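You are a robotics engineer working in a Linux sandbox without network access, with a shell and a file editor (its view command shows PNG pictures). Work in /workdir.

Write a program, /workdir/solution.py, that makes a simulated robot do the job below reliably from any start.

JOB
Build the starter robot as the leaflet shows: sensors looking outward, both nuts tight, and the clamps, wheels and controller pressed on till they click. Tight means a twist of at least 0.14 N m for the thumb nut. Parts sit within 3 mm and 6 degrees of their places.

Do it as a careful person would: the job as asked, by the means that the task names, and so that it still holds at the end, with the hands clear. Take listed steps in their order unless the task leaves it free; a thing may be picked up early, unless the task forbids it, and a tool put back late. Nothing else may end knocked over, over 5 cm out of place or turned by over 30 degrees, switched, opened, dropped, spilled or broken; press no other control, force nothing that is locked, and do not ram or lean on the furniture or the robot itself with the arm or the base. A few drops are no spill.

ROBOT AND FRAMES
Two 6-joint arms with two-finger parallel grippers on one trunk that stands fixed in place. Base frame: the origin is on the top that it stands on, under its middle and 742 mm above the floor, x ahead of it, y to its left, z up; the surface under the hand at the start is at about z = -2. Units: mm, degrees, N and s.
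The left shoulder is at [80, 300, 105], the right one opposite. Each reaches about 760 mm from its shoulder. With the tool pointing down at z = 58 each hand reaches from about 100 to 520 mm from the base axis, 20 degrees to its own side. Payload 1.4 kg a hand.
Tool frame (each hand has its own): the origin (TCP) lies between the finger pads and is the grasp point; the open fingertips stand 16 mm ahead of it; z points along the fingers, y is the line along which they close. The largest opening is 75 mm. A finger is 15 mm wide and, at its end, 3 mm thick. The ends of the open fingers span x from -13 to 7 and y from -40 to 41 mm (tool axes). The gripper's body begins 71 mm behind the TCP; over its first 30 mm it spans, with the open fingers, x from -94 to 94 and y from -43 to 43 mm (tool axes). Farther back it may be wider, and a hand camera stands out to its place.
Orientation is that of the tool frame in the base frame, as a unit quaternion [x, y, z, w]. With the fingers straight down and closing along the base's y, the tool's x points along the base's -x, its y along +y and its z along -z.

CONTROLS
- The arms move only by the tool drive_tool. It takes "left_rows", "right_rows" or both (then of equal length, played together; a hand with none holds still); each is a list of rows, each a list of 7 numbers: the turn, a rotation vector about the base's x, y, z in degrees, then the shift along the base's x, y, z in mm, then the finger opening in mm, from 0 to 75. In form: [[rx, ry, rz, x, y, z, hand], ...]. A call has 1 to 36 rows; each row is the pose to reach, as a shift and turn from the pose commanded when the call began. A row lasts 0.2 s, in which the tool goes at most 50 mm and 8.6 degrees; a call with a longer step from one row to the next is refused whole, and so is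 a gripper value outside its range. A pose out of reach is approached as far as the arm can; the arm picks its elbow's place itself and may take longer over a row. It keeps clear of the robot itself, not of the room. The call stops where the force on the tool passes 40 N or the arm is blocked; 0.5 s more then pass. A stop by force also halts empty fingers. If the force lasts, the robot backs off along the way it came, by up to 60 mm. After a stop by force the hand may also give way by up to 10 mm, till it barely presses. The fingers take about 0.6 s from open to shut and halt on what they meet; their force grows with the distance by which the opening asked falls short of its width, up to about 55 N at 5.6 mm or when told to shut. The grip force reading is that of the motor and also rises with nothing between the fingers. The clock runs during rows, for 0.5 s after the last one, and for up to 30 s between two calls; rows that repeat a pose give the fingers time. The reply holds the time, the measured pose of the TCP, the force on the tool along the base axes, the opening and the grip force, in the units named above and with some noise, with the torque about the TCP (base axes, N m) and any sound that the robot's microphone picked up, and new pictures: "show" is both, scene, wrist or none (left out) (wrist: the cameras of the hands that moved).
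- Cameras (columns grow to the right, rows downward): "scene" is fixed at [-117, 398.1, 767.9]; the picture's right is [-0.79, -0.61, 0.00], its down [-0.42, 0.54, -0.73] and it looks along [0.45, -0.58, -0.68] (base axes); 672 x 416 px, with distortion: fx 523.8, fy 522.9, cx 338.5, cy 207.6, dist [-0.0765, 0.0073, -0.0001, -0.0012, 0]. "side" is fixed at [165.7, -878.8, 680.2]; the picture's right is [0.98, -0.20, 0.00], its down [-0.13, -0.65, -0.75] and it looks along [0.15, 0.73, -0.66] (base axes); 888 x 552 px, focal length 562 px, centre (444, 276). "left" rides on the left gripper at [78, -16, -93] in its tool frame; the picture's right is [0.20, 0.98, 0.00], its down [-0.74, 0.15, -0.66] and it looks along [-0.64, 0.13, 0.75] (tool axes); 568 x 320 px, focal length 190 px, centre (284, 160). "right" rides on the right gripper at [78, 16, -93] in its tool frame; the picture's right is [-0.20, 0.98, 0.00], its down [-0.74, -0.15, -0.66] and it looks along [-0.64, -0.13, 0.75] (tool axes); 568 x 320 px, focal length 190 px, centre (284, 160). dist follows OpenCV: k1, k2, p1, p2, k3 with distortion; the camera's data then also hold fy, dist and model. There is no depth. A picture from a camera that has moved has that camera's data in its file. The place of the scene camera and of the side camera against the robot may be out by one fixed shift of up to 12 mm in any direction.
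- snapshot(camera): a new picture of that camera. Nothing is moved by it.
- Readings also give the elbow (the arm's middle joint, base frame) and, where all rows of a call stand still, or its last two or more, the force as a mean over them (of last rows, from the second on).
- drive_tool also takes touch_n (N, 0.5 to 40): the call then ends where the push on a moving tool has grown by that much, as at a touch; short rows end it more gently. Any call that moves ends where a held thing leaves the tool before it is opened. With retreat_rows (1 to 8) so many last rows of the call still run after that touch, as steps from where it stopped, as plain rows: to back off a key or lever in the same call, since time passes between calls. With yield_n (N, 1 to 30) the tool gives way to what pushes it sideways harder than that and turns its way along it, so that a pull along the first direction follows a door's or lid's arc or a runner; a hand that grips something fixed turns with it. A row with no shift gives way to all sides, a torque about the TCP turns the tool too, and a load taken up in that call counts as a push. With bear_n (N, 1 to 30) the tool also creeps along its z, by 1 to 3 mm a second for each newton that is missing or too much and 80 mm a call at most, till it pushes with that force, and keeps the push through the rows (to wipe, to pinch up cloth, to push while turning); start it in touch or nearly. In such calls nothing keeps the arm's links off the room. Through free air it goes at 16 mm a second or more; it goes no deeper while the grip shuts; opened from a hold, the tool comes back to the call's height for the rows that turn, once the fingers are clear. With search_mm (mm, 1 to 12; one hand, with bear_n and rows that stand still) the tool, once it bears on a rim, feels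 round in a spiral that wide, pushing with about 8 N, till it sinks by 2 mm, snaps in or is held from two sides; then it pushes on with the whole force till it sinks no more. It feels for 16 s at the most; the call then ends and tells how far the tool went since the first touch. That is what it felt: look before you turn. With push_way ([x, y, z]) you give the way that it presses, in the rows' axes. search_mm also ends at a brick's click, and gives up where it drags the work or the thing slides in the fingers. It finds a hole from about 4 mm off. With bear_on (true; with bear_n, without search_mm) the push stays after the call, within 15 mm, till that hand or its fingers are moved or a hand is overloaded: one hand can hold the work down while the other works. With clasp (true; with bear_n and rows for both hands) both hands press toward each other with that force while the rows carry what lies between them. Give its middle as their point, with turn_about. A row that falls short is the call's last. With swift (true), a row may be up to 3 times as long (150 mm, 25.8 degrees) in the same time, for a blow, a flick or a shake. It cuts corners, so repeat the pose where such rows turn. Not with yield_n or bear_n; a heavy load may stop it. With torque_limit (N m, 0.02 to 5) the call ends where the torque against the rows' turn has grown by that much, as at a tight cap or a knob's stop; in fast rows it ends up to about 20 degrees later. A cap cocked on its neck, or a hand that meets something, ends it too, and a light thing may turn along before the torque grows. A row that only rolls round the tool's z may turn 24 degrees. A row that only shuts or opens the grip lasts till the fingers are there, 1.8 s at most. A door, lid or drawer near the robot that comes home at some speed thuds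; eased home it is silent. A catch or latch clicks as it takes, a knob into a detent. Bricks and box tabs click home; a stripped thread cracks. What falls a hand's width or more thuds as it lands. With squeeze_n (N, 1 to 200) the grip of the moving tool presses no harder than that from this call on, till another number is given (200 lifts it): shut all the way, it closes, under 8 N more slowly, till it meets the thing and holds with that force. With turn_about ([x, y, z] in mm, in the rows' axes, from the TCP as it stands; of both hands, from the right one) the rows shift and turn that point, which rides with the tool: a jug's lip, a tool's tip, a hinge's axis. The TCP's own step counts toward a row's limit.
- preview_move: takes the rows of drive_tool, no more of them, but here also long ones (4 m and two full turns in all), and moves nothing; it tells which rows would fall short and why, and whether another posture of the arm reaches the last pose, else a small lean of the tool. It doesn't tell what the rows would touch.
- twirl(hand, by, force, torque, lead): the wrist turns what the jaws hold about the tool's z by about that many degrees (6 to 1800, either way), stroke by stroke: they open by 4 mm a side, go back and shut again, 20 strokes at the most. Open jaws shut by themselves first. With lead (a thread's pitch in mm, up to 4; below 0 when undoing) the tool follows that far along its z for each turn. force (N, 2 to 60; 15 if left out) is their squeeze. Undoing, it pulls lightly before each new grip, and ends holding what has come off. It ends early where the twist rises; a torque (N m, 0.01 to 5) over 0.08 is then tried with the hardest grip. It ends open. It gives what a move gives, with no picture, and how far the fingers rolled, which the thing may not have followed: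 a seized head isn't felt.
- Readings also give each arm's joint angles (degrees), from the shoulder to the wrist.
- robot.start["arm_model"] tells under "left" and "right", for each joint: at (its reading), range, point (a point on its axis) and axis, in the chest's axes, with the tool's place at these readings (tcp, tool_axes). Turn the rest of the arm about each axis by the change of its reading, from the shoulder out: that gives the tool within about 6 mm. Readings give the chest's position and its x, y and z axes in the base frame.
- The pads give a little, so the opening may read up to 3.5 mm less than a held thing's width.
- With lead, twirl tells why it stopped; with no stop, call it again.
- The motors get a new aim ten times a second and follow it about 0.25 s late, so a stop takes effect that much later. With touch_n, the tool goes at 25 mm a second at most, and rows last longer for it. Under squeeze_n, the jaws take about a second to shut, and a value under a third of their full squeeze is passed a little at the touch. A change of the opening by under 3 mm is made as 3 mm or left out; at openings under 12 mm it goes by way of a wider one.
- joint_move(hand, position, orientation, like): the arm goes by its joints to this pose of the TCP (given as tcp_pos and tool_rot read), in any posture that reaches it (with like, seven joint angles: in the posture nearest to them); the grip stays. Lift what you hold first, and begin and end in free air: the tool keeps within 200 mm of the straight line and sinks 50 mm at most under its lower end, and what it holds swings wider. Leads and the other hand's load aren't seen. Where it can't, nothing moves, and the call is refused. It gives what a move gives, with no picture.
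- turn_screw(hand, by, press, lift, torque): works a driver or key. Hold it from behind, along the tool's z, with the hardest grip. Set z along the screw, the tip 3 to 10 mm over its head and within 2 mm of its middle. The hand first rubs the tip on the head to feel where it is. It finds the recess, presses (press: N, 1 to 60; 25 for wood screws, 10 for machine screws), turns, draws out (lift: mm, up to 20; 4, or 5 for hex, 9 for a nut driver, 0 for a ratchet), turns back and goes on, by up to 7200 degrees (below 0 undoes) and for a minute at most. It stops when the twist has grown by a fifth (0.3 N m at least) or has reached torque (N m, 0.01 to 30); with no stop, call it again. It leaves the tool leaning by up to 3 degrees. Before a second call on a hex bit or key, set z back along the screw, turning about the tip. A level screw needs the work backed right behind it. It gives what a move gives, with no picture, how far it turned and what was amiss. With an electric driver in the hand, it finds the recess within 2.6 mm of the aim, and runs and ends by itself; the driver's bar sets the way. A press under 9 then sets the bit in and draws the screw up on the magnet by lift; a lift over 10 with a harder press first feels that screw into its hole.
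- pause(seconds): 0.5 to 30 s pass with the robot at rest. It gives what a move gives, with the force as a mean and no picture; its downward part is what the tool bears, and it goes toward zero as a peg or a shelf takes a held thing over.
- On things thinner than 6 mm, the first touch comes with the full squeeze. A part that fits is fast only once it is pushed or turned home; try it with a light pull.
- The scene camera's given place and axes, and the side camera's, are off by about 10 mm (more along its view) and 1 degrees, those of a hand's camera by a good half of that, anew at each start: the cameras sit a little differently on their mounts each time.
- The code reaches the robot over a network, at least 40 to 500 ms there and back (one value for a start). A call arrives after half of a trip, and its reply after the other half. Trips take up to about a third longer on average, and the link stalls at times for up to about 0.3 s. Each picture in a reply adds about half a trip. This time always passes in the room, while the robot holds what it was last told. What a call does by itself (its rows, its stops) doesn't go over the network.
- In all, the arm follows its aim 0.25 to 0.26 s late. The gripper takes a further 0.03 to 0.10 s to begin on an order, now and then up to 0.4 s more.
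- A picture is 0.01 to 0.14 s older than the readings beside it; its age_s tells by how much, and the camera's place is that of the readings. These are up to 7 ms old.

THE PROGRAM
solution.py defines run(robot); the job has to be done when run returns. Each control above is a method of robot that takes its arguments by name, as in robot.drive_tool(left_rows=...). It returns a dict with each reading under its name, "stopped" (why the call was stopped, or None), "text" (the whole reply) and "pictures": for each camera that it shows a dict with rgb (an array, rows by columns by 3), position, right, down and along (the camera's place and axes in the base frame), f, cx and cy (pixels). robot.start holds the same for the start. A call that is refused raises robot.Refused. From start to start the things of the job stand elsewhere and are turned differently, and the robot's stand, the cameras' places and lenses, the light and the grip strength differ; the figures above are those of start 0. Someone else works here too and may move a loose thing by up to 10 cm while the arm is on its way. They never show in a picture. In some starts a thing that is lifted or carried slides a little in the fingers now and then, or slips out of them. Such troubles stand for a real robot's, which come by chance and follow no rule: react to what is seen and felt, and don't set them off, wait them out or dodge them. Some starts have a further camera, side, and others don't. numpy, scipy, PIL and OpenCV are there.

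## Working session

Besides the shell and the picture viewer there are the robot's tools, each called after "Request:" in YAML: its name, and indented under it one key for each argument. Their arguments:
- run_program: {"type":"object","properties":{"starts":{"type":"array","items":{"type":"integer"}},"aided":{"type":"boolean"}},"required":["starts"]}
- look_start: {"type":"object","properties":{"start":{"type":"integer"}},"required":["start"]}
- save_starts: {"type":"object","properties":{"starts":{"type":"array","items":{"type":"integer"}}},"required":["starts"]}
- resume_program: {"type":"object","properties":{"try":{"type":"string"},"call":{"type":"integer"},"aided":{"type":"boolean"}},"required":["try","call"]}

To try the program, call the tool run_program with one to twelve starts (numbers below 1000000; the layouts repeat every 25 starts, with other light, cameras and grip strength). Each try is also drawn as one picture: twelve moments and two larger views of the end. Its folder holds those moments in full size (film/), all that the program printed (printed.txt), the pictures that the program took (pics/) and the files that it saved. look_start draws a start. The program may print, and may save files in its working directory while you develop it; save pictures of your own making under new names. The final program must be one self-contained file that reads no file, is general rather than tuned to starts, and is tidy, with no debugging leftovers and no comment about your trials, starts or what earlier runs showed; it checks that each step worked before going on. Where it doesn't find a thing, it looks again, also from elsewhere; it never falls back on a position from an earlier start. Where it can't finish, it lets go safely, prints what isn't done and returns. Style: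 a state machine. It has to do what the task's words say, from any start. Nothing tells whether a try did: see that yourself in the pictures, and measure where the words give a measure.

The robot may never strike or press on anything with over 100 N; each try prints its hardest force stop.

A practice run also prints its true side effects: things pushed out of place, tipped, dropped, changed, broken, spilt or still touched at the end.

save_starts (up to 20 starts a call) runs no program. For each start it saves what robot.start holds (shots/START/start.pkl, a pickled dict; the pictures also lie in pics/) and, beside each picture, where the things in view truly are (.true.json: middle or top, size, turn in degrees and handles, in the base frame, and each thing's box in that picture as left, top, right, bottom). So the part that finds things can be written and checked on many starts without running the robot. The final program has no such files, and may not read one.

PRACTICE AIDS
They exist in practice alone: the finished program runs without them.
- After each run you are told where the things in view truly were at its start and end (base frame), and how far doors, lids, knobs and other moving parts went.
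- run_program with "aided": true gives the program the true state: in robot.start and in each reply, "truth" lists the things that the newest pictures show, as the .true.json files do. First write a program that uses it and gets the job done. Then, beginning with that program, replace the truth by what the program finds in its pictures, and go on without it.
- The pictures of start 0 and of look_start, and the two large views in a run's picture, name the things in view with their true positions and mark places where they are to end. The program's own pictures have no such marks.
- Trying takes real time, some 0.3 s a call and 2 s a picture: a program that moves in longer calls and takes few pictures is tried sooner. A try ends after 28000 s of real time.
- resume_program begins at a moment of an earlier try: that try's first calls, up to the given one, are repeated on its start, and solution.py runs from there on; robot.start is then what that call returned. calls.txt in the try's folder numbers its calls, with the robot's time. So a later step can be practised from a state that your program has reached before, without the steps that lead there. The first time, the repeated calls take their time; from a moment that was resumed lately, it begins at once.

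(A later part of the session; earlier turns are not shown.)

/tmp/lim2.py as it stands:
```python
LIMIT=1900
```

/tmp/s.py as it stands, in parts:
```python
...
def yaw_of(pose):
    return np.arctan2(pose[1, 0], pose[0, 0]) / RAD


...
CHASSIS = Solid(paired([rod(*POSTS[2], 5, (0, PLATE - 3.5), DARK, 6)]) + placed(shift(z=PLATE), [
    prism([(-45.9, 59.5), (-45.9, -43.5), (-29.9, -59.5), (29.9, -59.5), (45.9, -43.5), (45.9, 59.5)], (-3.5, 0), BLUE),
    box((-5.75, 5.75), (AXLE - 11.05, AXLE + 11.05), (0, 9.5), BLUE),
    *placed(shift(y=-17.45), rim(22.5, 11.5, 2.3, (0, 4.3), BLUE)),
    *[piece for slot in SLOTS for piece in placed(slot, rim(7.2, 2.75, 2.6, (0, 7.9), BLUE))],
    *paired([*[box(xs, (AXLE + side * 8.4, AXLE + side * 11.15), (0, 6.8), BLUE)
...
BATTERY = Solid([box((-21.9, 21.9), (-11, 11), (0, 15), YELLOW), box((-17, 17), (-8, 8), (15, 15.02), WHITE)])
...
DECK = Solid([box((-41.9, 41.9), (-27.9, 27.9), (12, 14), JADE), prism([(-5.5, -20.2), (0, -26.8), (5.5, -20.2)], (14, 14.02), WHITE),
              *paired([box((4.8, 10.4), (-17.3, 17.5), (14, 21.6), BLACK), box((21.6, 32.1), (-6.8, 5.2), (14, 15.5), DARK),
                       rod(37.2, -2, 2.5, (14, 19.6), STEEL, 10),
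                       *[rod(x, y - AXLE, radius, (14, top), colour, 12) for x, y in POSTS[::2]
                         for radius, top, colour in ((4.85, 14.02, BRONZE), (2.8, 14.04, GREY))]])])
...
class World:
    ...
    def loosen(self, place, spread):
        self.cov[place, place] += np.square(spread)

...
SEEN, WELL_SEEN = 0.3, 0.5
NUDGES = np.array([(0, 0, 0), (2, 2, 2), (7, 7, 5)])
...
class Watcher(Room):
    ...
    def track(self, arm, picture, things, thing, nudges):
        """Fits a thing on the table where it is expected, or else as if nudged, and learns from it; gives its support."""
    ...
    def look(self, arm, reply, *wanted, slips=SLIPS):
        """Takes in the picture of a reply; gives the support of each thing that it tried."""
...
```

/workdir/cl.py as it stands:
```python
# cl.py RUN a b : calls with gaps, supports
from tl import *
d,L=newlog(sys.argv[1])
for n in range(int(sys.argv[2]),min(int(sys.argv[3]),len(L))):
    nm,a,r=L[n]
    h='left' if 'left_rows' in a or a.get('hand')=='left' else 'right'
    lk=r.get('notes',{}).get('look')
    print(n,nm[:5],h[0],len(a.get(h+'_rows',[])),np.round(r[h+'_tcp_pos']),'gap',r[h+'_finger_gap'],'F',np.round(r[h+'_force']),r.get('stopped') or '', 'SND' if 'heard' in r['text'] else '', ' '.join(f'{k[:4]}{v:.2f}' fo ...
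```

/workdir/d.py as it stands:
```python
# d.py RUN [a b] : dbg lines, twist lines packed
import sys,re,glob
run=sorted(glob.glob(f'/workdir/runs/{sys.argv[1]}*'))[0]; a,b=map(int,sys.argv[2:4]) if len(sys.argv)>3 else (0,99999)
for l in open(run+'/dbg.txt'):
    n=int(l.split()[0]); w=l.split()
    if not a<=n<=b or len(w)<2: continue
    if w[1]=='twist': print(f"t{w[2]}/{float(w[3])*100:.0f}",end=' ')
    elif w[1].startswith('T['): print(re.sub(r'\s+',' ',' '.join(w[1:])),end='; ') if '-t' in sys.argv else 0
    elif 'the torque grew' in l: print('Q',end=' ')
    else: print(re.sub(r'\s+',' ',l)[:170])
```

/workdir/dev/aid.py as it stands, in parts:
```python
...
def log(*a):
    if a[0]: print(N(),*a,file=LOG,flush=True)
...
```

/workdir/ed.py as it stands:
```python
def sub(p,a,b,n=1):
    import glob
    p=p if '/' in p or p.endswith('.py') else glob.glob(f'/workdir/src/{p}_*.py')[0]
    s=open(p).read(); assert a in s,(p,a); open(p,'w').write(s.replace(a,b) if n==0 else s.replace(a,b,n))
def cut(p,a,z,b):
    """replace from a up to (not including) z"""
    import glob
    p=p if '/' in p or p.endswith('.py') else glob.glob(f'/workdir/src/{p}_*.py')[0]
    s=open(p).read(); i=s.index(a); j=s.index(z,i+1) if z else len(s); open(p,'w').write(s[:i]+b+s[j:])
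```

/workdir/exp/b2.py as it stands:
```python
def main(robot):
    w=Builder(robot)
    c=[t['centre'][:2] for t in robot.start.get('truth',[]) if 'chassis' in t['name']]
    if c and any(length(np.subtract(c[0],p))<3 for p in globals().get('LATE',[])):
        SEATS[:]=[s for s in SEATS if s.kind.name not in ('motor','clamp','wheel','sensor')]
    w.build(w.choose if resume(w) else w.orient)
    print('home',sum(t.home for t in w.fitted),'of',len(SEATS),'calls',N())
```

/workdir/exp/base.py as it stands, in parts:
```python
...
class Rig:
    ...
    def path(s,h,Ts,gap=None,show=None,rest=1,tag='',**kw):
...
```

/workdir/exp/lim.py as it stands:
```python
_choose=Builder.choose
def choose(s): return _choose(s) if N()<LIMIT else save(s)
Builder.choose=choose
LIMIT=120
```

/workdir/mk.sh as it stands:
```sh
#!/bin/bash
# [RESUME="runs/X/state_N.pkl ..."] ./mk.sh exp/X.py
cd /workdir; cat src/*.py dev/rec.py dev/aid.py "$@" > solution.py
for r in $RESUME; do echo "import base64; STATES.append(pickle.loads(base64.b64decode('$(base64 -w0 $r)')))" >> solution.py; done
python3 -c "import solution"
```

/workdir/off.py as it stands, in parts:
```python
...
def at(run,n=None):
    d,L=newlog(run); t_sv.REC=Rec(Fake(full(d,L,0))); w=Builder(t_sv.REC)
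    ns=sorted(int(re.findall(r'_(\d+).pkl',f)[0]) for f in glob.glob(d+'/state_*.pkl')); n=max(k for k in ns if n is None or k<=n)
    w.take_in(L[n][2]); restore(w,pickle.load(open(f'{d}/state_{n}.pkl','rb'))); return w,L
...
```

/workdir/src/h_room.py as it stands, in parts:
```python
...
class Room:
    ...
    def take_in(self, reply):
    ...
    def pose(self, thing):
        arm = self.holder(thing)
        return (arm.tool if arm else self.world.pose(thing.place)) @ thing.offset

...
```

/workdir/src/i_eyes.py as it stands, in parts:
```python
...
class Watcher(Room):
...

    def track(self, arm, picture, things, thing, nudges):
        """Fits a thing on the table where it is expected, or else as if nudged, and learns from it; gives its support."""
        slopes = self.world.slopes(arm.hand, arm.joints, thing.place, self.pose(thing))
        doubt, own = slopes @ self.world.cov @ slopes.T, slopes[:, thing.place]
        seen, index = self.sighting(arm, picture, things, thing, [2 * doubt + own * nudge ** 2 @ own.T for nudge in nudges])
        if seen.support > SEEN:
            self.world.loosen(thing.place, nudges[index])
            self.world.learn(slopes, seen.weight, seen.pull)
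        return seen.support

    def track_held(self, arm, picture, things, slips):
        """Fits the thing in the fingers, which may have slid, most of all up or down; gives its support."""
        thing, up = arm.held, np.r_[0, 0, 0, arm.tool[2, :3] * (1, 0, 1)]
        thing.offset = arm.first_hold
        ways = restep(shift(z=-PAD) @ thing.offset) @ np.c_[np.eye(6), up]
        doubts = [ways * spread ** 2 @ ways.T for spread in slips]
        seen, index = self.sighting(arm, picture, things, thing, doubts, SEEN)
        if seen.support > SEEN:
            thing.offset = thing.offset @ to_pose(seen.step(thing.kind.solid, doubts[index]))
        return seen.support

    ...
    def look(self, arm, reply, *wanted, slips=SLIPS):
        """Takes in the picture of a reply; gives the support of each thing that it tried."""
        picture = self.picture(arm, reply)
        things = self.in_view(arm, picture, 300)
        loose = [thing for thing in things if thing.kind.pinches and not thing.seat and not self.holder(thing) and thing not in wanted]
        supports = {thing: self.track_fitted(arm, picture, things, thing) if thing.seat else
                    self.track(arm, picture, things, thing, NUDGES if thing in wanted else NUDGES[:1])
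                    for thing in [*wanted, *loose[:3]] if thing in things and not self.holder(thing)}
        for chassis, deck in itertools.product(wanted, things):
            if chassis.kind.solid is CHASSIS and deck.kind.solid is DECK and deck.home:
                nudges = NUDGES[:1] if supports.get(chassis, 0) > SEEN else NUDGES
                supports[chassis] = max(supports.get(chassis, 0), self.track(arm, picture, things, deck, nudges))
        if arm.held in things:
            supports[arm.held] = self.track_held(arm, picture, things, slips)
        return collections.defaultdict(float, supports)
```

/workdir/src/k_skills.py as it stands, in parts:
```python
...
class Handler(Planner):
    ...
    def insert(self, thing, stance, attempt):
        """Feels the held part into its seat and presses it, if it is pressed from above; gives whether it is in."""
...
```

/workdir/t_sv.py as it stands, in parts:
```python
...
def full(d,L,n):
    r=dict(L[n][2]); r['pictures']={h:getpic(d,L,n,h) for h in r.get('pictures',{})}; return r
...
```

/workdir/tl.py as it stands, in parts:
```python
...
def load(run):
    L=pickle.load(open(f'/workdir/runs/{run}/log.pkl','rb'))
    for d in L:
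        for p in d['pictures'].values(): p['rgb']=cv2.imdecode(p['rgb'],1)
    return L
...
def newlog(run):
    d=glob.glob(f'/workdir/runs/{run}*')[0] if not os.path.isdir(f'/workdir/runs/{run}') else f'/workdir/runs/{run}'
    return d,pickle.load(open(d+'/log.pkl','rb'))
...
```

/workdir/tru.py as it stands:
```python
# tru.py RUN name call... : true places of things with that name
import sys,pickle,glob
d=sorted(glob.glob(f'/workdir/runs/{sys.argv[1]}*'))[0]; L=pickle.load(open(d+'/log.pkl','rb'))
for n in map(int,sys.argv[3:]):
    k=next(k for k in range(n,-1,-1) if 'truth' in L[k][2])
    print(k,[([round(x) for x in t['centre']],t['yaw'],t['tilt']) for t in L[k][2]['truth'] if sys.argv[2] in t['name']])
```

```bash
cd /workdir; cat > /tmp/e.py <<'E'
import sys; sys.path.insert(0,'/workdir')
from ed import *
sub('i','def track(self, arm, picture, things, thing, nudges):','def track(self, arm, picture, things, thing, nudges, least=SEEN):')
sub('i','''        if seen.support > SEEN:
            self.world.loosen(thing.place, nudges[index])''','''        if seen.support > least:
            self.world.loosen(thing.place, nudges[index])''')
sub('i','''    def track_held(''','''    def track_riders(self, arm, picture, things, chassis, support):
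        """Learns the chassis' place from the deck on it, or from the battery if all else shows poorly; gives the best support."""
        for rider in things:
            if rider.home and rider.kind.solid is DECK:
                support = max(support, self.track(arm, picture, things, rider, NUDGES[:1] if support > SEEN else NUDGES))
            elif rider.home and rider.kind.solid is BATTERY and support < SEEN and chassis in things:
                if self.track(arm, picture, things, rider, NUDGES, WELL_SEEN) > WELL_SEEN:
                    support = max(self.track(arm, picture, things, chassis, NUDGES[1:2] / 2, SEEN / 2), SEEN)
        return support

    def track_held(''')
cut('i','        for chassis, deck in itertools.product(wanted, things):','        if arm.held in things:','''        for thing in wanted:
            if thing.kind.solid is CHASSIS:
                supports[thing] = self.track_riders(arm, picture, things, thing, supports.get(thing, 0))
''')
E
python3 /tmp/e.py; ./mk.sh exp/b2.py exp/lim.py /tmp/lim2.py; cat > t_tmp.py <<'E'
from off import *
for run,n0,ns in (('048_start62',664,(668,669)),):
    w,L=at(run,n0); d,_=newlog(run)
    for n in ns:
        r=full(d,L,n); w.take_in(r); arm=[a for a in w.arms if a.hand in r['pictures']][0]
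        s=w.look(arm,r,w.chassis); print(n,{t.kind.name:round(v,2) for t,v in s.items()},w.pose(w.chassis)[:2,3],yaw_of(w.pose(w.chassis)))
E
python3 t_tmp.py; python3 d.py 048_start62 700 769 | cut -c1-120 | head -30
```

```text
709 set 0.1 
711 release 8.0 -0.4 
713 looking after deck 
715 plan deck 10 left [160.4 49.3] [328.3 68.3] [0, 0] 
726 picked -1.0 [ 0.1 0.2 -0.1 -0.2 -0.1 0.9] 
727 TROUBLE Lost('the chassis is not where it was') [('deliver', 2587), ('fit', 2342), ('watch', 2054)] 
729 plan deck 11 left [181.2 336.8] [327.9 68.7] [0] 
731 TROUBLE Lost('the chassis is not where it was') [('deliver', 2587), ('fit', 2342), ('watch', 2054)] 
738 set -0.0 
740 release 9.0 -0.4 
742 looking after deck 
743 plan deck 17 left [260.2 523.3] [328.4 69.1] [0, 0] 
752 picked -1.0 [-0.1 0.4 0.1 -0.4 -0. 1.4] 
755 TROUBLE Lost('the chassis is not where it was') [('deliver', 2587), ('fit', 2342), ('watch', 2054)] 
757 plan deck 25 left [182. 337.2] [327.8 69.1] [0] 
759 TROUBLE Lost('the chassis is not where it was') [('deliver', 2587), ('fit', 2342), ('watch', 2054)] 
764 set -1.0 
766 release 9.0 -0.1 Traceback (most recent call last):
  File "/workdir/t_tmp.py", line 6, in <module>
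    s=w.look(arm,r,w.chassis); print(n,{t.kind.name:round(v,2) for t,v in s.items()},w.pose(w.chassis)[:2,3],yaw_of(w.pose(w.chassis)))
                   ^^^^^^^^^
  File "/workdir/src/j_plans.py", line 164, in chassis
    return self.all_of(KINDS["chassis"])[0]
           ~~~~~~~~~~~~~~~~~~~~~~~~~~~~~^^^
IndexError: list index out of range
```

```bash
cd /workdir; sed -i "s/(('048_start62',664,(668,669)),)/(('048_start62',667,(668,669)),('048_start62',729,(731,)),('048_start62',757,(759,)))/" t_tmp.py; python3 t_tmp.py; python3 cl.py 048_start52 1190 1196 | cut -c1-130; python3 cl.py 048_start60 582 587 | cut -c1-130;  python3 tru.py 048_start52 chassis 1100 1170 1194 1195; python3 tru.py 048_start60 chassis 560 585 586; python3 d.py 048_start52 770 800 | cut -c1-160 | grep -v "in \[" | head
```

```text
668 {'chassis': np.float64(0.33), 'nut': np.float64(0.46), 'deck': np.float64(0.32)} [340.3  93.5] 157.09393354376894
669 {'chassis': 0.3, 'nut': np.float64(0.59), 'deck': np.float64(0.32)} [340.3  94. ] 157.4456366589707
731 {'chassis': np.float64(0.31), 'nut': np.float64(0.45), 'deck': np.float64(0.31)} [339.4  93.8] 157.19386429030723
759 {'chassis': 0.3, 'nut': np.float64(0.43), 'deck': np.float64(0.3)} [339.6  94.1] 157.00991085583468
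1190 drive r 4 [167.  24.  32.] gap 28.4 F [-0.  0.  0.]   
1191 drive r 1 [167.  24.  32.] gap 19.4 F [-0.  1. -1.]   chas0.21 cont0.57
1192 drive r 1 [166.  24.  31.] gap 13.3 F [ 0. -0.  1.]   
1193 drive r 3 [166.  23.  43.] gap 13.3 F [-0.  0. -0.]   
1194 drive r 3 [167.  23.  78.] gap 13.3 F [-1. -2. -0.]   chas0.13 cont0.69
1195 drive r 19 [ 287. -165.  103.] gap 13.3 F [-0.  0.  1.]   chas0.06 cont0.48
582 drive l 1 [262.  82.  29.] gap 26.4 F [-0.  0.  2.]   deck0.37 chas0.40
583 drive l 1 [262.  83.  29.] gap 20.0 F [ 0. -2.  4.]   
584 drive l 3 [260.  80.  33.] gap 20.0 F [ 0.  0. -1.]   
585 drive l 3 [259.  73.  67.] gap 20.0 F [-1.  0. -1.]   deck0.36 chas0.40
586 drive l 35 [369. -56. 101.] gap 20.0 F [-0. -1. -1.]   deck0.47 chas0.26
1100 [([298, -152, 22], 168.0, 0)]
1170 [([310, -117, 22], 167.0, 0)]
1194 [([310, -117, 22], 167.0, 0)]
1195 [([310, -117, 22], 167.0, 0)]
560 [([375, -33, 21], 166.0, 0)]
585 [([375, -33, 21], 166.0, 0)]
586 [([375, -33, 21], 166.0, 0)]
776 picked -1.7 [ 0. -0. -0. 1. -0.3 -0.5] 
783 above [ 0.4 0.1 -0.1 -0. 0.5 13. ] T[287, -140, 22]139/0 - 
787 release 10.0 0.5 
788 fitted nut False 5.5 0.59 T[286, -140, 22]139/0 - 
788 brace ('left', 22) 152 
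788 TROUBLE Trouble('the left arm has no free way') [('fasten', 2639), ('screw_down', 2488), ('straddle', 2064), ('travel', 1118)] 
788 brace ('left', 25) 152 
```

```bash
cd /workdir; cat > t_cm.py <<'E'
# chassis jumps: t_cm.py GLOB [min]
import sys,pickle,glob,numpy as np,bisect
for r in sorted(glob.glob('runs/'+sys.argv[1])):
    L=pickle.load(open(r+'/log.pkl','rb')); last=None; out=[]
    D=[(int(l.split()[0]),l.split()[1:3]) for l in open(r+'/dbg.txt') if l.split()[1] in ('plan','brace','slide','twist','fitted','release','above','pushed')]
    for n,e in enumerate(L):
        c=[t for t in e[2].get('truth',[]) if t['name']=='robot chassis']
        if not c: continue
        p=np.r_[c[0]['centre'][:2],c[0]['yaw']]
        if last is not None:
            d=p-last; d[2]=(d[2]+180)%360-180
            if np.abs(d).max()>float(sys.argv[2]):
                k=[x for x in D if x[0]<n][-1:]; kind=[x[1][1] for x in D if x[0]<n and x[1][0]=='plan'][-1:]
                if k and k[0][1][0]!='slide': out.append(f"{n}:{kind[0][:4]}.{k[0][1][0]}+{n-k[0][0]}:{np.hypot(*d[:2]):.0f}/{d[2]:.0f}")
        last=p
    print(r[-2:],*out)
E
python3 t_cm.py '048*' 12
```

```text
50
52 384:sens.pushed+1:22/0 566:sens.pushed+17:31/0 1164:nut.twist+4:36/0
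54
56 950:nut.twist+4:34/-1
58
60
62
64
66
68
70
74
```

Request:
run_program:
  starts: [51,53,55,57,61,63,65,67,69,71,72,99]
  aided: true

```text
start 51: the program ran to its end; ended at 2206 s after 1031 calls; force stops 0; side effects: none; picture: runs/052_start51/film.png
truly, at the start (base frame, mm): robot chassis middle [362.0, -198.0, 19.0], turned 55.0 degrees; square motor middle [255.0, -91.0, 2.0], turned 155.0 degrees; square motor middle [436.0, -287.0, 2.0], turned 127.0 degrees; spacer middle [257.0, -266.0, 6.0], turned 68.0 degrees; spacer middle [619.0, -419.0, 6.0], turned -83.0 degrees; spacer middle [203.0, -226.0, 6.0], turned 150.0 degrees; spacer middle [506.0, -339.0, 6.0], turned 157.0 degrees; deck board middle [325.0, -8.0, 11.0], turned -74.0 degrees; yellow battery middle [105.0, -87.0, 2.0], turned -60.0 degrees; wall sensor middle [508.0, -398.0, 8.0], turned 38.0 degrees; wall sensor middle [279.0, -402.0, 8.0], turned -67.0 degrees; wall sensor middle [459.0, -232.0, 8.0], turned -59.0 degrees; motor clamp middle [173.0, 59.0, 1.0], turned 70.0 degrees; drive wheel middle [200.0, 2.0, 18.0], turned -63.0 degrees; thumb nut middle [241.0, -319.0, 2.0], turned -29.0 degrees; motor clamp middle [404.0, -111.0, 1.0], turned -149.0 degrees
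truly, at the end (base frame, mm): robot chassis middle [332.0, -141.0, 19.0], turned 167.0 degrees; square motor middle [357.0, -175.0, 14.0], turned -18.0 degrees; square motor middle [295.0, -161.0, 14.0], turned -7.0 degrees; spacer middle [289.0, -181.0, 18.0], turned -67.0 degrees; spacer middle [356.0, -154.0, 18.0], turned 7.0 degrees; spacer middle [353.0, -196.0, 18.0], turned 42.0 degrees; spacer middle [306.0, -141.0, 18.0], turned -10.0 degrees; deck board middle [327.0, -168.0, 35.0], turned 167.0 degrees; yellow battery middle [336.0, -124.0, 14.0], turned -13.0 degrees; wall sensor middle [344.0, -88.0, 20.0], turned 167.0 degrees; wall sensor middle [375.0, -106.0, 20.0], turned 122.0 degrees; wall sensor middle [309.0, -91.0, 20.0], turned -148.0 degrees; motor clamp middle [349.0, -173.0, 16.0], turned 167.0 degrees; drive wheel middle [379.0, -180.0, 14.0], turned 77.0 degrees; thumb nut middle [289.0, -181.0, 40.0], turned 174.0 degrees; motor clamp middle [303.0, -163.0, 16.0], turned -12.0 degrees
The starter robot is built.
home 18 of 18 calls 1031

start 53: the program ran to its end; ended at 2028 s after 950 calls; force stops 0; side effects: none; picture: runs/052_start53/film.png
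truly, at the start (base frame, mm): robot chassis middle [250.0, 204.0, 23.0], turned -133.0 degrees; square motor middle [426.0, 199.0, 7.0], turned 75.0 degrees; square motor middle [166.0, 135.0, 7.0], turned 36.0 degrees; spacer middle [533.0, 371.0, 11.0], turned -61.0 degrees; spacer middle [116.0, 4.0, 11.0], turned -22.0 degrees; spacer middle [525.0, 96.0, 11.0], turned -92.0 degrees; spacer middle [266.0, 82.0, 11.0], turned -146.0 degrees; deck board middle [532.0, 232.0, 16.0], turned -115.0 degrees; yellow battery middle [619.0, 367.0, 6.0], turned 102.0 degrees; wall sensor middle [429.0, 110.0, 13.0], turned -35.0 degrees; wall sensor middle [209.0, -140.0, 13.0], turned -100.0 degrees; wall sensor middle [450.0, 155.0, 13.0], turned 73.0 degrees; motor clamp middle [346.0, 91.0, 6.0], turned 129.0 degrees; drive wheel middle [344.0, 347.0, 22.0], turned -147.0 degrees; thumb nut middle [317.0, 130.0, 6.0], turned -40.0 degrees; motor clamp middle [356.0, 246.0, 6.0], turned 180.0 degrees
truly, at the end (base frame, mm): robot chassis middle [288.0, 213.0, 23.0], turned 5.0 degrees; square motor middle [254.0, 238.0, 19.0], turned 105.0 degrees; square motor middle [317.0, 243.0, 19.0], turned -93.0 degrees; spacer middle [313.0, 222.0, 23.0], turned -161.0 degrees; spacer middle [261.0, 217.0, 23.0], turned -122.0 degrees; spacer middle [316.0, 264.0, 23.0], turned -79.0 degrees; deck board middle [285.0, 241.0, 40.0], turned 6.0 degrees; yellow battery middle [289.0, 195.0, 20.0], turned -175.0 degrees; wall sensor middle [258.0, 166.0, 25.0], turned -39.0 degrees; wall sensor middle [293.0, 159.0, 25.0], turned 6.0 degrees; wall sensor middle [325.0, 172.0, 25.0], turned 50.0 degrees; motor clamp middle [309.0, 243.0, 20.0], turned 5.0 degrees; drive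 wheel middle [339.0, 245.0, 19.0], turned -81.0 degrees; thumb nut middle [250.0, 258.0, 44.0], turned 27.0 degrees; motor clamp middle [261.0, 238.0, 20.0], turned -174.0 degrees; drive wheel middle [231.0, 236.0, 19.0], turned -81.0 degrees
The starter robot is built.
home 18 of 18 calls 950

start 55: the simulator could not run this start; take another

start 57: the program ran to its end; ended at 2830 s after 1365 calls; force stops 0; side effects: none; picture: runs/052_start57/film.png
truly, at the start (base frame, mm): robot chassis middle [404.0, 49.0, 18.0], turned -177.0 degrees; square motor middle [198.0, 32.0, 2.0], turned 49.0 degrees; square motor middle [206.0, -98.0, 2.0], turned 107.0 degrees; spacer middle [444.0, -169.0, 6.0], turned 103.0 degrees; spacer middle [147.0, 73.0, 6.0], turned 123.0 degrees; spacer middle [295.0, -74.0, 6.0], turned 161.0 degrees; spacer middle [346.0, -139.0, 6.0], turned 111.0 degrees; deck board middle [467.0, 216.0, 11.0], turned -87.0 degrees; yellow battery middle [233.0, 153.0, 1.0], turned 121.0 degrees; wall sensor middle [221.0, -283.0, 8.0], turned 26.0 degrees; wall sensor middle [211.0, -411.0, 8.0], turned -62.0 degrees; wall sensor middle [296.0, -399.0, 8.0], turned -135.0 degrees; motor clamp middle [424.0, -72.0, 1.0], turned -3.0 degrees; drive wheel middle [345.0, 164.0, 17.0], turned -83.0 degrees; thumb nut middle [458.0, -338.0, 1.0], turned -51.0 degrees; motor clamp middle [262.0, -325.0, 1.0], turned -164.0 degrees
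truly, at the end (base frame, mm): robot chassis middle [322.0, 58.0, 18.0], turned -180.0 degrees; square motor middle [291.0, 30.0, 14.0], turned -100.0 degrees; square motor middle [354.0, 31.0, 14.0], turned 175.0 degrees; spacer middle [297.0, 52.0, 18.0], turned -174.0 degrees; spacer middle [349.0, 52.0, 18.0], turned 180.0 degrees; spacer middle [290.0, 10.0, 18.0], turned 68.0 degrees; spacer middle [356.0, 10.0, 18.0], turned 76.0 degrees; deck board middle [322.0, 31.0, 35.0], turned -180.0 degrees; yellow battery middle [322.0, 75.0, 13.0], turned -179.0 degrees; wall sensor middle [322.0, 113.0, 20.0], turned -180.0 degrees; wall sensor middle [289.0, 102.0, 20.0], turned -134.0 degrees; wall sensor middle [356.0, 102.0, 20.0], turned 136.0 degrees; motor clamp middle [346.0, 30.0, 15.0], turned -179.0 degrees; drive wheel middle [376.0, 31.0, 14.0], turned -90.0 degrees; thumb nut middle [289.0, 9.0, 39.0], turned 132.0 degrees; motor clamp middle [298.0, 30.0, 15.0], turned -180.0 degrees
The starter robot is built.
home 18 of 18 calls 1365

start 61: the program ran to its end; ended at 2818 s after 1222 calls; force stops 0; side effects: none; picture: runs/052_start61/film.png
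truly, at the start (base frame, mm): robot chassis middle [286.0, 73.0, 19.0], turned -83.0 degrees; square motor middle [237.0, 164.0, 3.0], turned 104.0 degrees; square motor middle [274.0, -61.0, 3.0], turned 83.0 degrees; spacer middle [300.0, 151.0, 7.0], turned -128.0 degrees; spacer middle [162.0, -224.0, 7.0], turned -113.0 degrees; spacer middle [146.0, 41.0, 7.0], turned 160.0 degrees; spacer middle [383.0, -38.0, 7.0], turned 116.0 degrees; deck board middle [344.0, 268.0, 12.0], turned -95.0 degrees; yellow battery middle [404.0, 141.0, 2.0], turned -109.0 degrees; wall sensor middle [175.0, -146.0, 9.0], turned -10.0 degrees; wall sensor middle [182.0, -2.0, 9.0], turned 16.0 degrees; wall sensor middle [362.0, -333.0, 9.0], turned -63.0 degrees; motor clamp middle [464.0, -50.0, 2.0], turned -62.0 degrees; drive wheel middle [251.0, 298.0, 18.0], turned -77.0 degrees; thumb nut middle [479.0, -217.0, 2.0], turned -42.0 degrees; motor clamp middle [182.0, 142.0, 2.0], turned -122.0 degrees
truly, at the end (base frame, mm): robot chassis middle [298.0, -36.0, 19.0], turned -16.0 degrees; square motor middle [275.0, -1.0, 15.0], turned 9.0 degrees; square motor middle [335.0, -18.0, 15.0], turned 168.0 degrees; spacer middle [274.0, -23.0, 19.0], turned 108.0 degrees; spacer middle [324.0, -37.0, 19.0], turned -173.0 degrees; spacer middle [342.0, 2.0, 19.0], turned -155.0 degrees; spacer middle [279.0, 19.0, 19.0], turned -78.0 degrees; deck board middle [304.0, -10.0, 36.0], turned -16.0 degrees; yellow battery middle [292.0, -53.0, 15.0], turned 165.0 degrees; wall sensor middle [283.0, -89.0, 21.0], turned -16.0 degrees; wall sensor middle [254.0, -70.0, 21.0], turned -60.0 degrees; wall sensor middle [318.0, -88.0, 21.0], turned 29.0 degrees; motor clamp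 middle [282.0, -3.0, 16.0], turned 163.0 degrees; drive wheel middle [357.0, -24.0, 15.0], turned 74.0 degrees; thumb nut middle [279.0, 19.0, 40.0], turned -59.0 degrees; motor clamp middle [328.0, -16.0, 16.0], turned 166.0 degrees
The starter robot is built.
home 18 of 18 calls 1222

start 63: the program ran to its end; ended at 1347 s after 587 calls; force stops 0; side effects: none; picture: runs/052_start63/film.png
truly, at the start (base frame, mm): robot chassis middle [297.0, 388.0, 23.0], turned 126.0 degrees; square motor middle [453.0, 209.0, 6.0], turned 66.0 degrees; square motor middle [262.0, 79.0, 6.0], turned 13.0 degrees; spacer middle [426.0, 327.0, 10.0], turned -12.0 degrees; spacer middle [423.0, 69.0, 10.0], turned 95.0 degrees; spacer middle [350.0, 8.0, 10.0], turned 22.0 degrees; spacer middle [244.0, 23.0, 10.0], turned -137.0 degrees; deck board middle [635.0, 242.0, 15.0], turned -133.0 degrees; yellow battery middle [514.0, 274.0, 6.0], turned 147.0 degrees; wall sensor middle [199.0, 212.0, 12.0], turned 173.0 degrees; wall sensor middle [382.0, 113.0, 12.0], turned 75.0 degrees; wall sensor middle [297.0, 43.0, 12.0], turned -118.0 degrees; motor clamp middle [257.0, 158.0, 5.0], turned -30.0 degrees; drive wheel middle [470.0, 136.0, 22.0], turned -153.0 degrees; thumb nut middle [137.0, 166.0, 6.0], turned 113.0 degrees; motor clamp middle [343.0, 229.0, 5.0], turned -15.0 degrees
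truly, at the end (base frame, mm): robot chassis middle [323.0, 185.0, 23.0], turned 23.0 degrees; square motor middle [341.0, 223.0, 18.0], turned 83.0 degrees; square motor middle [283.0, 197.0, 18.0], turned -138.0 degrees; spacer middle [344.0, 201.0, 22.0], turned -3.0 degrees; spacer middle [334.0, 243.0, 22.0], turned -7.0 degrees; spacer middle [296.0, 181.0, 22.0], turned -120.0 degrees; spacer middle [273.0, 216.0, 22.0], turned 165.0 degrees; deck board middle [311.0, 209.0, 39.0], turned 23.0 degrees; yellow battery middle [330.0, 169.0, 20.0], turned 24.0 degrees; wall sensor middle [371.0, 158.0, 25.0], turned 68.0 degrees; wall sensor middle [345.0, 135.0, 24.0], turned 24.0 degrees; wall sensor middle [310.0, 131.0, 25.0], turned -22.0 degrees; motor clamp middle [290.0, 200.0, 20.0], turned 23.0 degrees; drive wheel middle [361.0, 232.0, 18.0], turned -66.0 degrees; thumb nut middle [137.0, 166.0, 6.0], turned 113.0 degrees; motor clamp middle [334.0, 219.0, 20.0], turned -157.0 degrees
Stopped because the right arm has no free way. Not done: nut, nut, controller.
home 15 of 18 calls 587

start 65: the program ran to its end; ended at 3403 s after 1369 calls; force stops 0; side effects: none; picture: runs/052_start65/film.png
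truly, at the start (base frame, mm): robot chassis middle [338.0, 32.0, 15.0], turned -118.0 degrees; square motor middle [244.0, -110.0, -1.0], turned 155.0 degrees; square motor middle [391.0, -95.0, -1.0], turned 109.0 degrees; spacer middle [318.0, 195.0, 3.0], turned 124.0 degrees; spacer middle [251.0, -271.0, 3.0], turned -79.0 degrees; spacer middle [198.0, 44.0, 3.0], turned -119.0 degrees; spacer middle [233.0, -26.0, 3.0], turned -1.0 degrees; deck board middle [209.0, 140.0, 8.0], turned -37.0 degrees; yellow battery middle [146.0, -29.0, -2.0], turned 95.0 degrees; wall sensor middle [528.0, -94.0, 5.0], turned -171.0 degrees; wall sensor middle [267.0, -229.0, 5.0], turned -161.0 degrees; wall sensor middle [639.0, -196.0, 5.0], turned 27.0 degrees; motor clamp middle [269.0, 175.0, -2.0], turned -36.0 degrees; drive wheel middle [177.0, -86.0, 14.0], turned -50.0 degrees; thumb nut middle [422.0, -41.0, -2.0], turned 78.0 degrees; motor clamp middle [172.0, -158.0, -2.0], turned -128.0 degrees
truly, at the end (base frame, mm): robot chassis middle [282.0, -6.0, 15.0], turned 164.0 degrees; square motor middle [305.0, -42.0, 11.0], turned -21.0 degrees; square motor middle [244.0, -24.0, 11.0], turned 65.0 degrees; spacer middle [305.0, -20.0, 15.0], turned 145.0 degrees; spacer middle [301.0, -62.0, 15.0], turned -165.0 degrees; spacer middle [237.0, -44.0, 15.0], turned 137.0 degrees; spacer middle [256.0, -5.0, 15.0], turned 53.0 degrees; deck board middle [275.0, -32.0, 32.0], turned 164.0 degrees; yellow battery middle [288.0, 11.0, 11.0], turned -16.0 degrees; wall sensor middle [262.0, 45.0, 17.0], turned -151.0 degrees; wall sensor middle [297.0, 46.0, 17.0], turned 164.0 degrees; wall sensor middle [327.0, 27.0, 17.0], turned 120.0 degrees; motor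 clamp middle [298.0, -39.0, 12.0], turned -14.0 degrees; drive wheel middle [223.0, -18.0, 11.0], turned 77.0 degrees; thumb nut middle [237.0, -44.0, 36.0], turned 83.0 degrees; motor clamp middle [252.0, -26.0, 12.0], turned 164.0 degrees
The starter robot is built.
home 18 of 18 calls 1369

start 67: the program ran to its end; ended at 3587 s after 1353 calls; force stops 0; side effects: none; picture: runs/052_start67/film.png
truly, at the start (base frame, mm): robot chassis middle [262.0, 109.0, 24.0], turned 130.0 degrees; square motor middle [329.0, 241.0, 7.0], turned 56.0 degrees; square motor middle [103.0, 133.0, 7.0], turned 22.0 degrees; spacer middle [353.0, 198.0, 11.0], turned -26.0 degrees; spacer middle [388.0, 238.0, 11.0], turned -8.0 degrees; spacer middle [272.0, 272.0, 11.0], turned 88.0 degrees; spacer middle [350.0, 141.0, 11.0], turned 76.0 degrees; deck board middle [577.0, 182.0, 16.0], turned -143.0 degrees; yellow battery middle [406.0, 20.0, 6.0], turned -82.0 degrees; wall sensor middle [379.0, 170.0, 13.0], turned -97.0 degrees; wall sensor middle [5.0, -182.0, 13.0], turned -123.0 degrees; wall sensor middle [110.0, -35.0, 13.0], turned 97.0 degrees; motor clamp middle [226.0, -82.0, 6.0], turned -64.0 degrees; drive wheel middle [509.0, 236.0, 23.0], turned -132.0 degrees; thumb nut middle [497.0, 62.0, 6.0], turned -144.0 degrees; motor clamp middle [225.0, -16.0, 6.0], turned -49.0 degrees
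truly, at the end (base frame, mm): robot chassis middle [264.0, 89.0, 24.0], turned 22.0 degrees; square motor middle [283.0, 126.0, 19.0], turned 103.0 degrees; square motor middle [225.0, 103.0, 19.0], turned 112.0 degrees; spacer middle [238.0, 85.0, 23.0], turned -2.0 degrees; spacer middle [276.0, 146.0, 23.0], turned 71.0 degrees; spacer middle [216.0, 121.0, 23.0], turned -34.0 degrees; spacer middle [286.0, 105.0, 23.0], turned 23.0 degrees; deck board middle [254.0, 114.0, 40.0], turned 22.0 degrees; yellow battery middle [271.0, 72.0, 19.0], turned -158.0 degrees; wall sensor middle [312.0, 60.0, 25.0], turned 67.0 degrees; wall sensor middle [249.0, 35.0, 25.0], turned -23.0 degrees; wall sensor middle [285.0, 38.0, 25.0], turned 23.0 degrees; motor clamp middle [276.0, 123.0, 21.0], turned -158.0 degrees; drive wheel middle [204.0, 94.0, 19.0], turned 112.0 degrees; thumb nut middle [216.0, 122.0, 45.0], turned -95.0 degrees; motor clamp middle [232.0, 105.0, 21.0], turned -158.0 degrees
The starter robot is built.
home 18 of 18 calls 1353

start 69: the program ran to its end; ended at 1911 s after 1047 calls; force stops 0; side effects: none; picture: runs/052_start69/film.png
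truly, at the start (base frame, mm): robot chassis middle [309.0, 26.0, 19.0], turned 1.0 degrees; square motor middle [175.0, 63.0, 2.0], turned 77.0 degrees; square motor middle [391.0, -88.0, 2.0], turned 118.0 degrees; spacer middle [398.0, 91.0, 6.0], turned 81.0 degrees; spacer middle [471.0, -2.0, 6.0], turned 92.0 degrees; spacer middle [385.0, 289.0, 6.0], turned -94.0 degrees; spacer middle [237.0, 131.0, 6.0], turned 45.0 degrees; deck board middle [475.0, 257.0, 11.0], turned -101.0 degrees; yellow battery middle [335.0, 340.0, 2.0], turned -101.0 degrees; wall sensor middle [443.0, -148.0, 8.0], turned -36.0 degrees; wall sensor middle [509.0, -208.0, 8.0], turned 47.0 degrees; wall sensor middle [288.0, -267.0, 8.0], turned -152.0 degrees; motor clamp middle [386.0, 199.0, 1.0], turned -54.0 degrees; drive wheel middle [313.0, 220.0, 18.0], turned -73.0 degrees; thumb nut middle [405.0, 22.0, 2.0], turned 34.0 degrees; motor clamp middle [484.0, 155.0, 1.0], turned 35.0 degrees
truly, at the end (base frame, mm): robot chassis middle [301.0, 18.0, 19.0], turned 2.0 degrees; square motor middle [268.0, 45.0, 14.0], turned 177.0 degrees; spacer middle [326.0, 26.0, 18.0], turned 18.0 degrees; spacer middle [266.0, 65.0, 18.0], turned 168.0 degrees; spacer middle [274.0, 23.0, 18.0], turned -113.0 degrees; spacer middle [332.0, 68.0, 18.0], turned 116.0 degrees; deck board middle [299.0, 46.0, 35.0], turned 2.0 degrees; yellow battery middle [301.0, 0.0, 14.0], turned -178.0 degrees; wall sensor middle [269.0, -27.0, 20.0], turned -43.0 degrees; wall sensor middle [303.0, -36.0, 20.0], turned 3.0 degrees; wall sensor middle [336.0, -25.0, 20.0], turned 47.0 degrees; motor clamp middle [276.0, 45.0, 16.0], turned -179.0 degrees; drive wheel middle [246.0, 44.0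, 14.0], turned -88.0 degrees; thumb nut middle [332.0, 68.0, 40.0], turned 12.0 degrees; motor clamp middle [324.0, 46.0, 16.0], turned 3.0 degrees; drive wheel middle [353.0, 48.0, 14.0], turned -93.0 degrees
The starter robot is built.
home 18 of 18 calls 1047

start 71: the program ran to its end; ended at 2433 s after 1253 calls; force stops 0; side effects: none; picture: runs/052_start71/film.png
truly, at the start (base frame, mm): robot chassis middle [322.0, 91.0, 19.0], turned -133.0 degrees; square motor middle [289.0, 273.0, 3.0], turned 35.0 degrees; square motor middle [279.0, 4.0, 3.0], turned 80.0 degrees; spacer middle [362.0, 309.0, 7.0], turned 139.0 degrees; spacer middle [252.0, 41.0, 7.0], turned 108.0 degrees; spacer middle [390.0, -51.0, 7.0], turned 24.0 degrees; spacer middle [257.0, 298.0, 7.0], turned -36.0 degrees; deck board middle [581.0, 208.0, 12.0], turned -153.0 degrees; yellow battery middle [519.0, 107.0, 2.0], turned 76.0 degrees; wall sensor middle [387.0, 148.0, 9.0], turned -110.0 degrees; wall sensor middle [475.0, 189.0, 9.0], turned -166.0 degrees; wall sensor middle [104.0, 13.0, 9.0], turned -153.0 degrees; motor clamp middle [403.0, 215.0, 2.0], turned 102.0 degrees; drive wheel middle [490.0, 265.0, 18.0], turned -159.0 degrees; thumb nut middle [434.0, 122.0, 2.0], turned -27.0 degrees; motor clamp middle [269.0, 184.0, 2.0], turned -56.0 degrees
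truly, at the end (base frame, mm): robot chassis middle [317.0, 47.0, 19.0], turned -178.0 degrees; square motor middle [349.0, 20.0, 15.0], turned -2.0 degrees; square motor middle [286.0, 18.0, 15.0], turned 7.0 degrees; spacer middle [352.0, 0.0, 19.0], turned 82.0 degrees; spacer middle [286.0, -4.0, 19.0], turned 64.0 degrees; spacer middle [291.0, 39.0, 19.0], turned 39.0 degrees; spacer middle [343.0, 42.0, 19.0], turned -36.0 degrees; deck board middle [318.0, 19.0, 36.0], turned -177.0 degrees; yellow battery middle [315.0, 64.0, 14.0], turned 2.0 degrees; wall sensor middle [349.0, 92.0, 21.0], turned 139.0 degrees; wall sensor middle [314.0, 101.0, 21.0], turned -177.0 degrees; wall sensor middle [281.0, 89.0, 21.0], turned -132.0 degrees; motor clamp middle [294.0, 18.0, 16.0], turned -177.0 degrees; drive wheel middle [372.0, 21.0, 15.0], turned -87.0 degrees; thumb nut middle [352.0, 0.0, 40.0], turned -84.0 degrees; motor clamp middle [342.0, 20.0, 16.0], turned -179.0 degrees
The starter robot is built.
home 18 of 18 calls 1253

start 72: the program ran to its end; ended at 2157 s after 1161 calls; force stops 0; side effects: none; picture: runs/052_start72/film.png
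truly, at the start (base frame, mm): robot chassis middle [255.0, 271.0, 20.0], turned 90.0 degrees; square motor middle [217.0, -48.0, 4.0], turned 121.0 degrees; square motor middle [318.0, -99.0, 4.0], turned 77.0 degrees; spacer middle [248.0, -152.0, 8.0], turned -12.0 degrees; spacer middle [474.0, -219.0, 8.0], turned 20.0 degrees; spacer middle [315.0, 35.0, 8.0], turned 100.0 degrees; spacer middle [337.0, -157.0, 8.0], turned -161.0 degrees; deck board middle [415.0, 228.0, 13.0], turned -100.0 degrees; yellow battery middle [482.0, 50.0, 3.0], turned 45.0 degrees; wall sensor middle [184.0, -216.0, 10.0], turned -52.0 degrees; wall sensor middle [444.0, -101.0, 10.0], turned -142.0 degrees; wall sensor middle [496.0, -177.0, 10.0], turned -34.0 degrees; motor clamp middle [320.0, 179.0, 3.0], turned 79.0 degrees; drive wheel middle [172.0, 126.0, 20.0], turned -109.0 degrees; thumb nut middle [425.0, 6.0, 3.0], turned -64.0 degrees; motor clamp middle [313.0, 108.0, 3.0], turned -30.0 degrees
truly, at the end (base frame, mm): robot chassis middle [283.0, 187.0, 20.0], turned 36.0 degrees; square motor middle [292.0, 228.0, 16.0], turned 41.0 degrees; square motor middle [242.0, 191.0, 16.0], turned 32.0 degrees; spacer middle [281.0, 246.0, 20.0], turned 78.0 degrees; spacer middle [300.0, 208.0, 20.0], turned -73.0 degrees; spacer middle [258.0, 177.0, 20.0], turned -179.0 degrees; spacer middle [227.0, 206.0, 20.0], turned -16.0 degrees; deck board middle [266.0, 209.0, 37.0], turned 36.0 degrees; yellow battery middle [294.0, 173.0, 15.0], turned 36.0 degrees; wall sensor middle [282.0, 132.0, 22.0], turned -8.0 degrees; wall sensor middle [315.0, 143.0, 22.0], turned 36.0 degrees; wall sensor middle [336.0, 171.0, 22.0], turned 81.0 degrees; motor clamp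 middle [247.0, 195.0, 17.0], turned 39.0 degrees; drive wheel middle [224.0, 177.0, 16.0], turned 130.0 degrees; thumb nut middle [281.0, 246.0, 42.0], turned -53.0 degrees; motor clamp middle [286.0, 224.0, 17.0], turned 36.0 degrees
The starter robot is built.
home 18 of 18 calls 1161

start 99: the program ran to its end; ended at 3853 s after 1650 calls; force stops 0; side effects: none; picture: runs/052_start99/film.png
truly, at the start (base frame, mm): robot chassis middle [421.0, -188.0, 16.0], turned -3.0 degrees; square motor middle [521.0, -76.0, 0.0], turned 22.0 degrees; square motor middle [324.0, 6.0, 0.0], turned -7.0 degrees; spacer middle [486.0, 46.0, 4.0], turned -83.0 degrees; spacer middle [380.0, -14.0, 4.0], turned -160.0 degrees; spacer middle [436.0, -15.0, 4.0], turned -101.0 degrees; spacer middle [287.0, 140.0, 4.0], turned -40.0 degrees; deck board middle [665.0, -222.0, 9.0], turned 144.0 degrees; yellow battery middle [718.0, -43.0, -1.0], turned -55.0 degrees; wall sensor middle [137.0, -14.0, 6.0], turned -85.0 degrees; wall sensor middle [436.0, -54.0, 6.0], turned 133.0 degrees; wall sensor middle [322.0, -129.0, 6.0], turned -149.0 degrees; motor clamp middle [752.0, -304.0, -1.0], turned -142.0 degrees; drive wheel middle [648.0, 9.0, 15.0], turned 163.0 degrees; thumb nut middle [584.0, -113.0, -1.0], turned 42.0 degrees; motor clamp middle [274.0, -175.0, -1.0], turned 112.0 degrees
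truly, at the end (base frame, mm): robot chassis middle [370.0, -9.0, 16.0], turned 2.0 degrees; square motor middle [401.0, 20.0, 12.0], turned 7.0 degrees; square motor middle [338.0, 18.0, 12.0], turned 92.0 degrees; spacer middle [344.0, -3.0, 15.0], turned -9.0 degrees; spacer middle [336.0, 38.0, 15.0], turned 179.0 degrees; spacer middle [402.0, 41.0, 15.0], turned -94.0 degrees; spacer middle [396.0, -1.0, 15.0], turned -83.0 degrees; deck board middle [369.0, 18.0, 32.0], turned 2.0 degrees; yellow battery middle [371.0, -27.0, 11.0], turned -178.0 degrees; wall sensor middle [339.0, -54.0, 18.0], turned -42.0 degrees; wall sensor middle [406.0, -51.0, 18.0], turned 47.0 degrees; wall sensor middle [373.0, -63.0, 18.0], turned 3.0 degrees; motor clamp middle [345.0, 18.0, 13.0], turned 4.0 degrees; drive wheel middle [315.0, 17.0, 12.0], turned 92.0 degrees; thumb nut middle [401.0, 41.0, 37.0], turned 91.0 degrees; motor clamp middle [393.0, 20.0, 13.0], turned 2.0 degrees
The starter robot is built.
home 18 of 18 calls 1650
```

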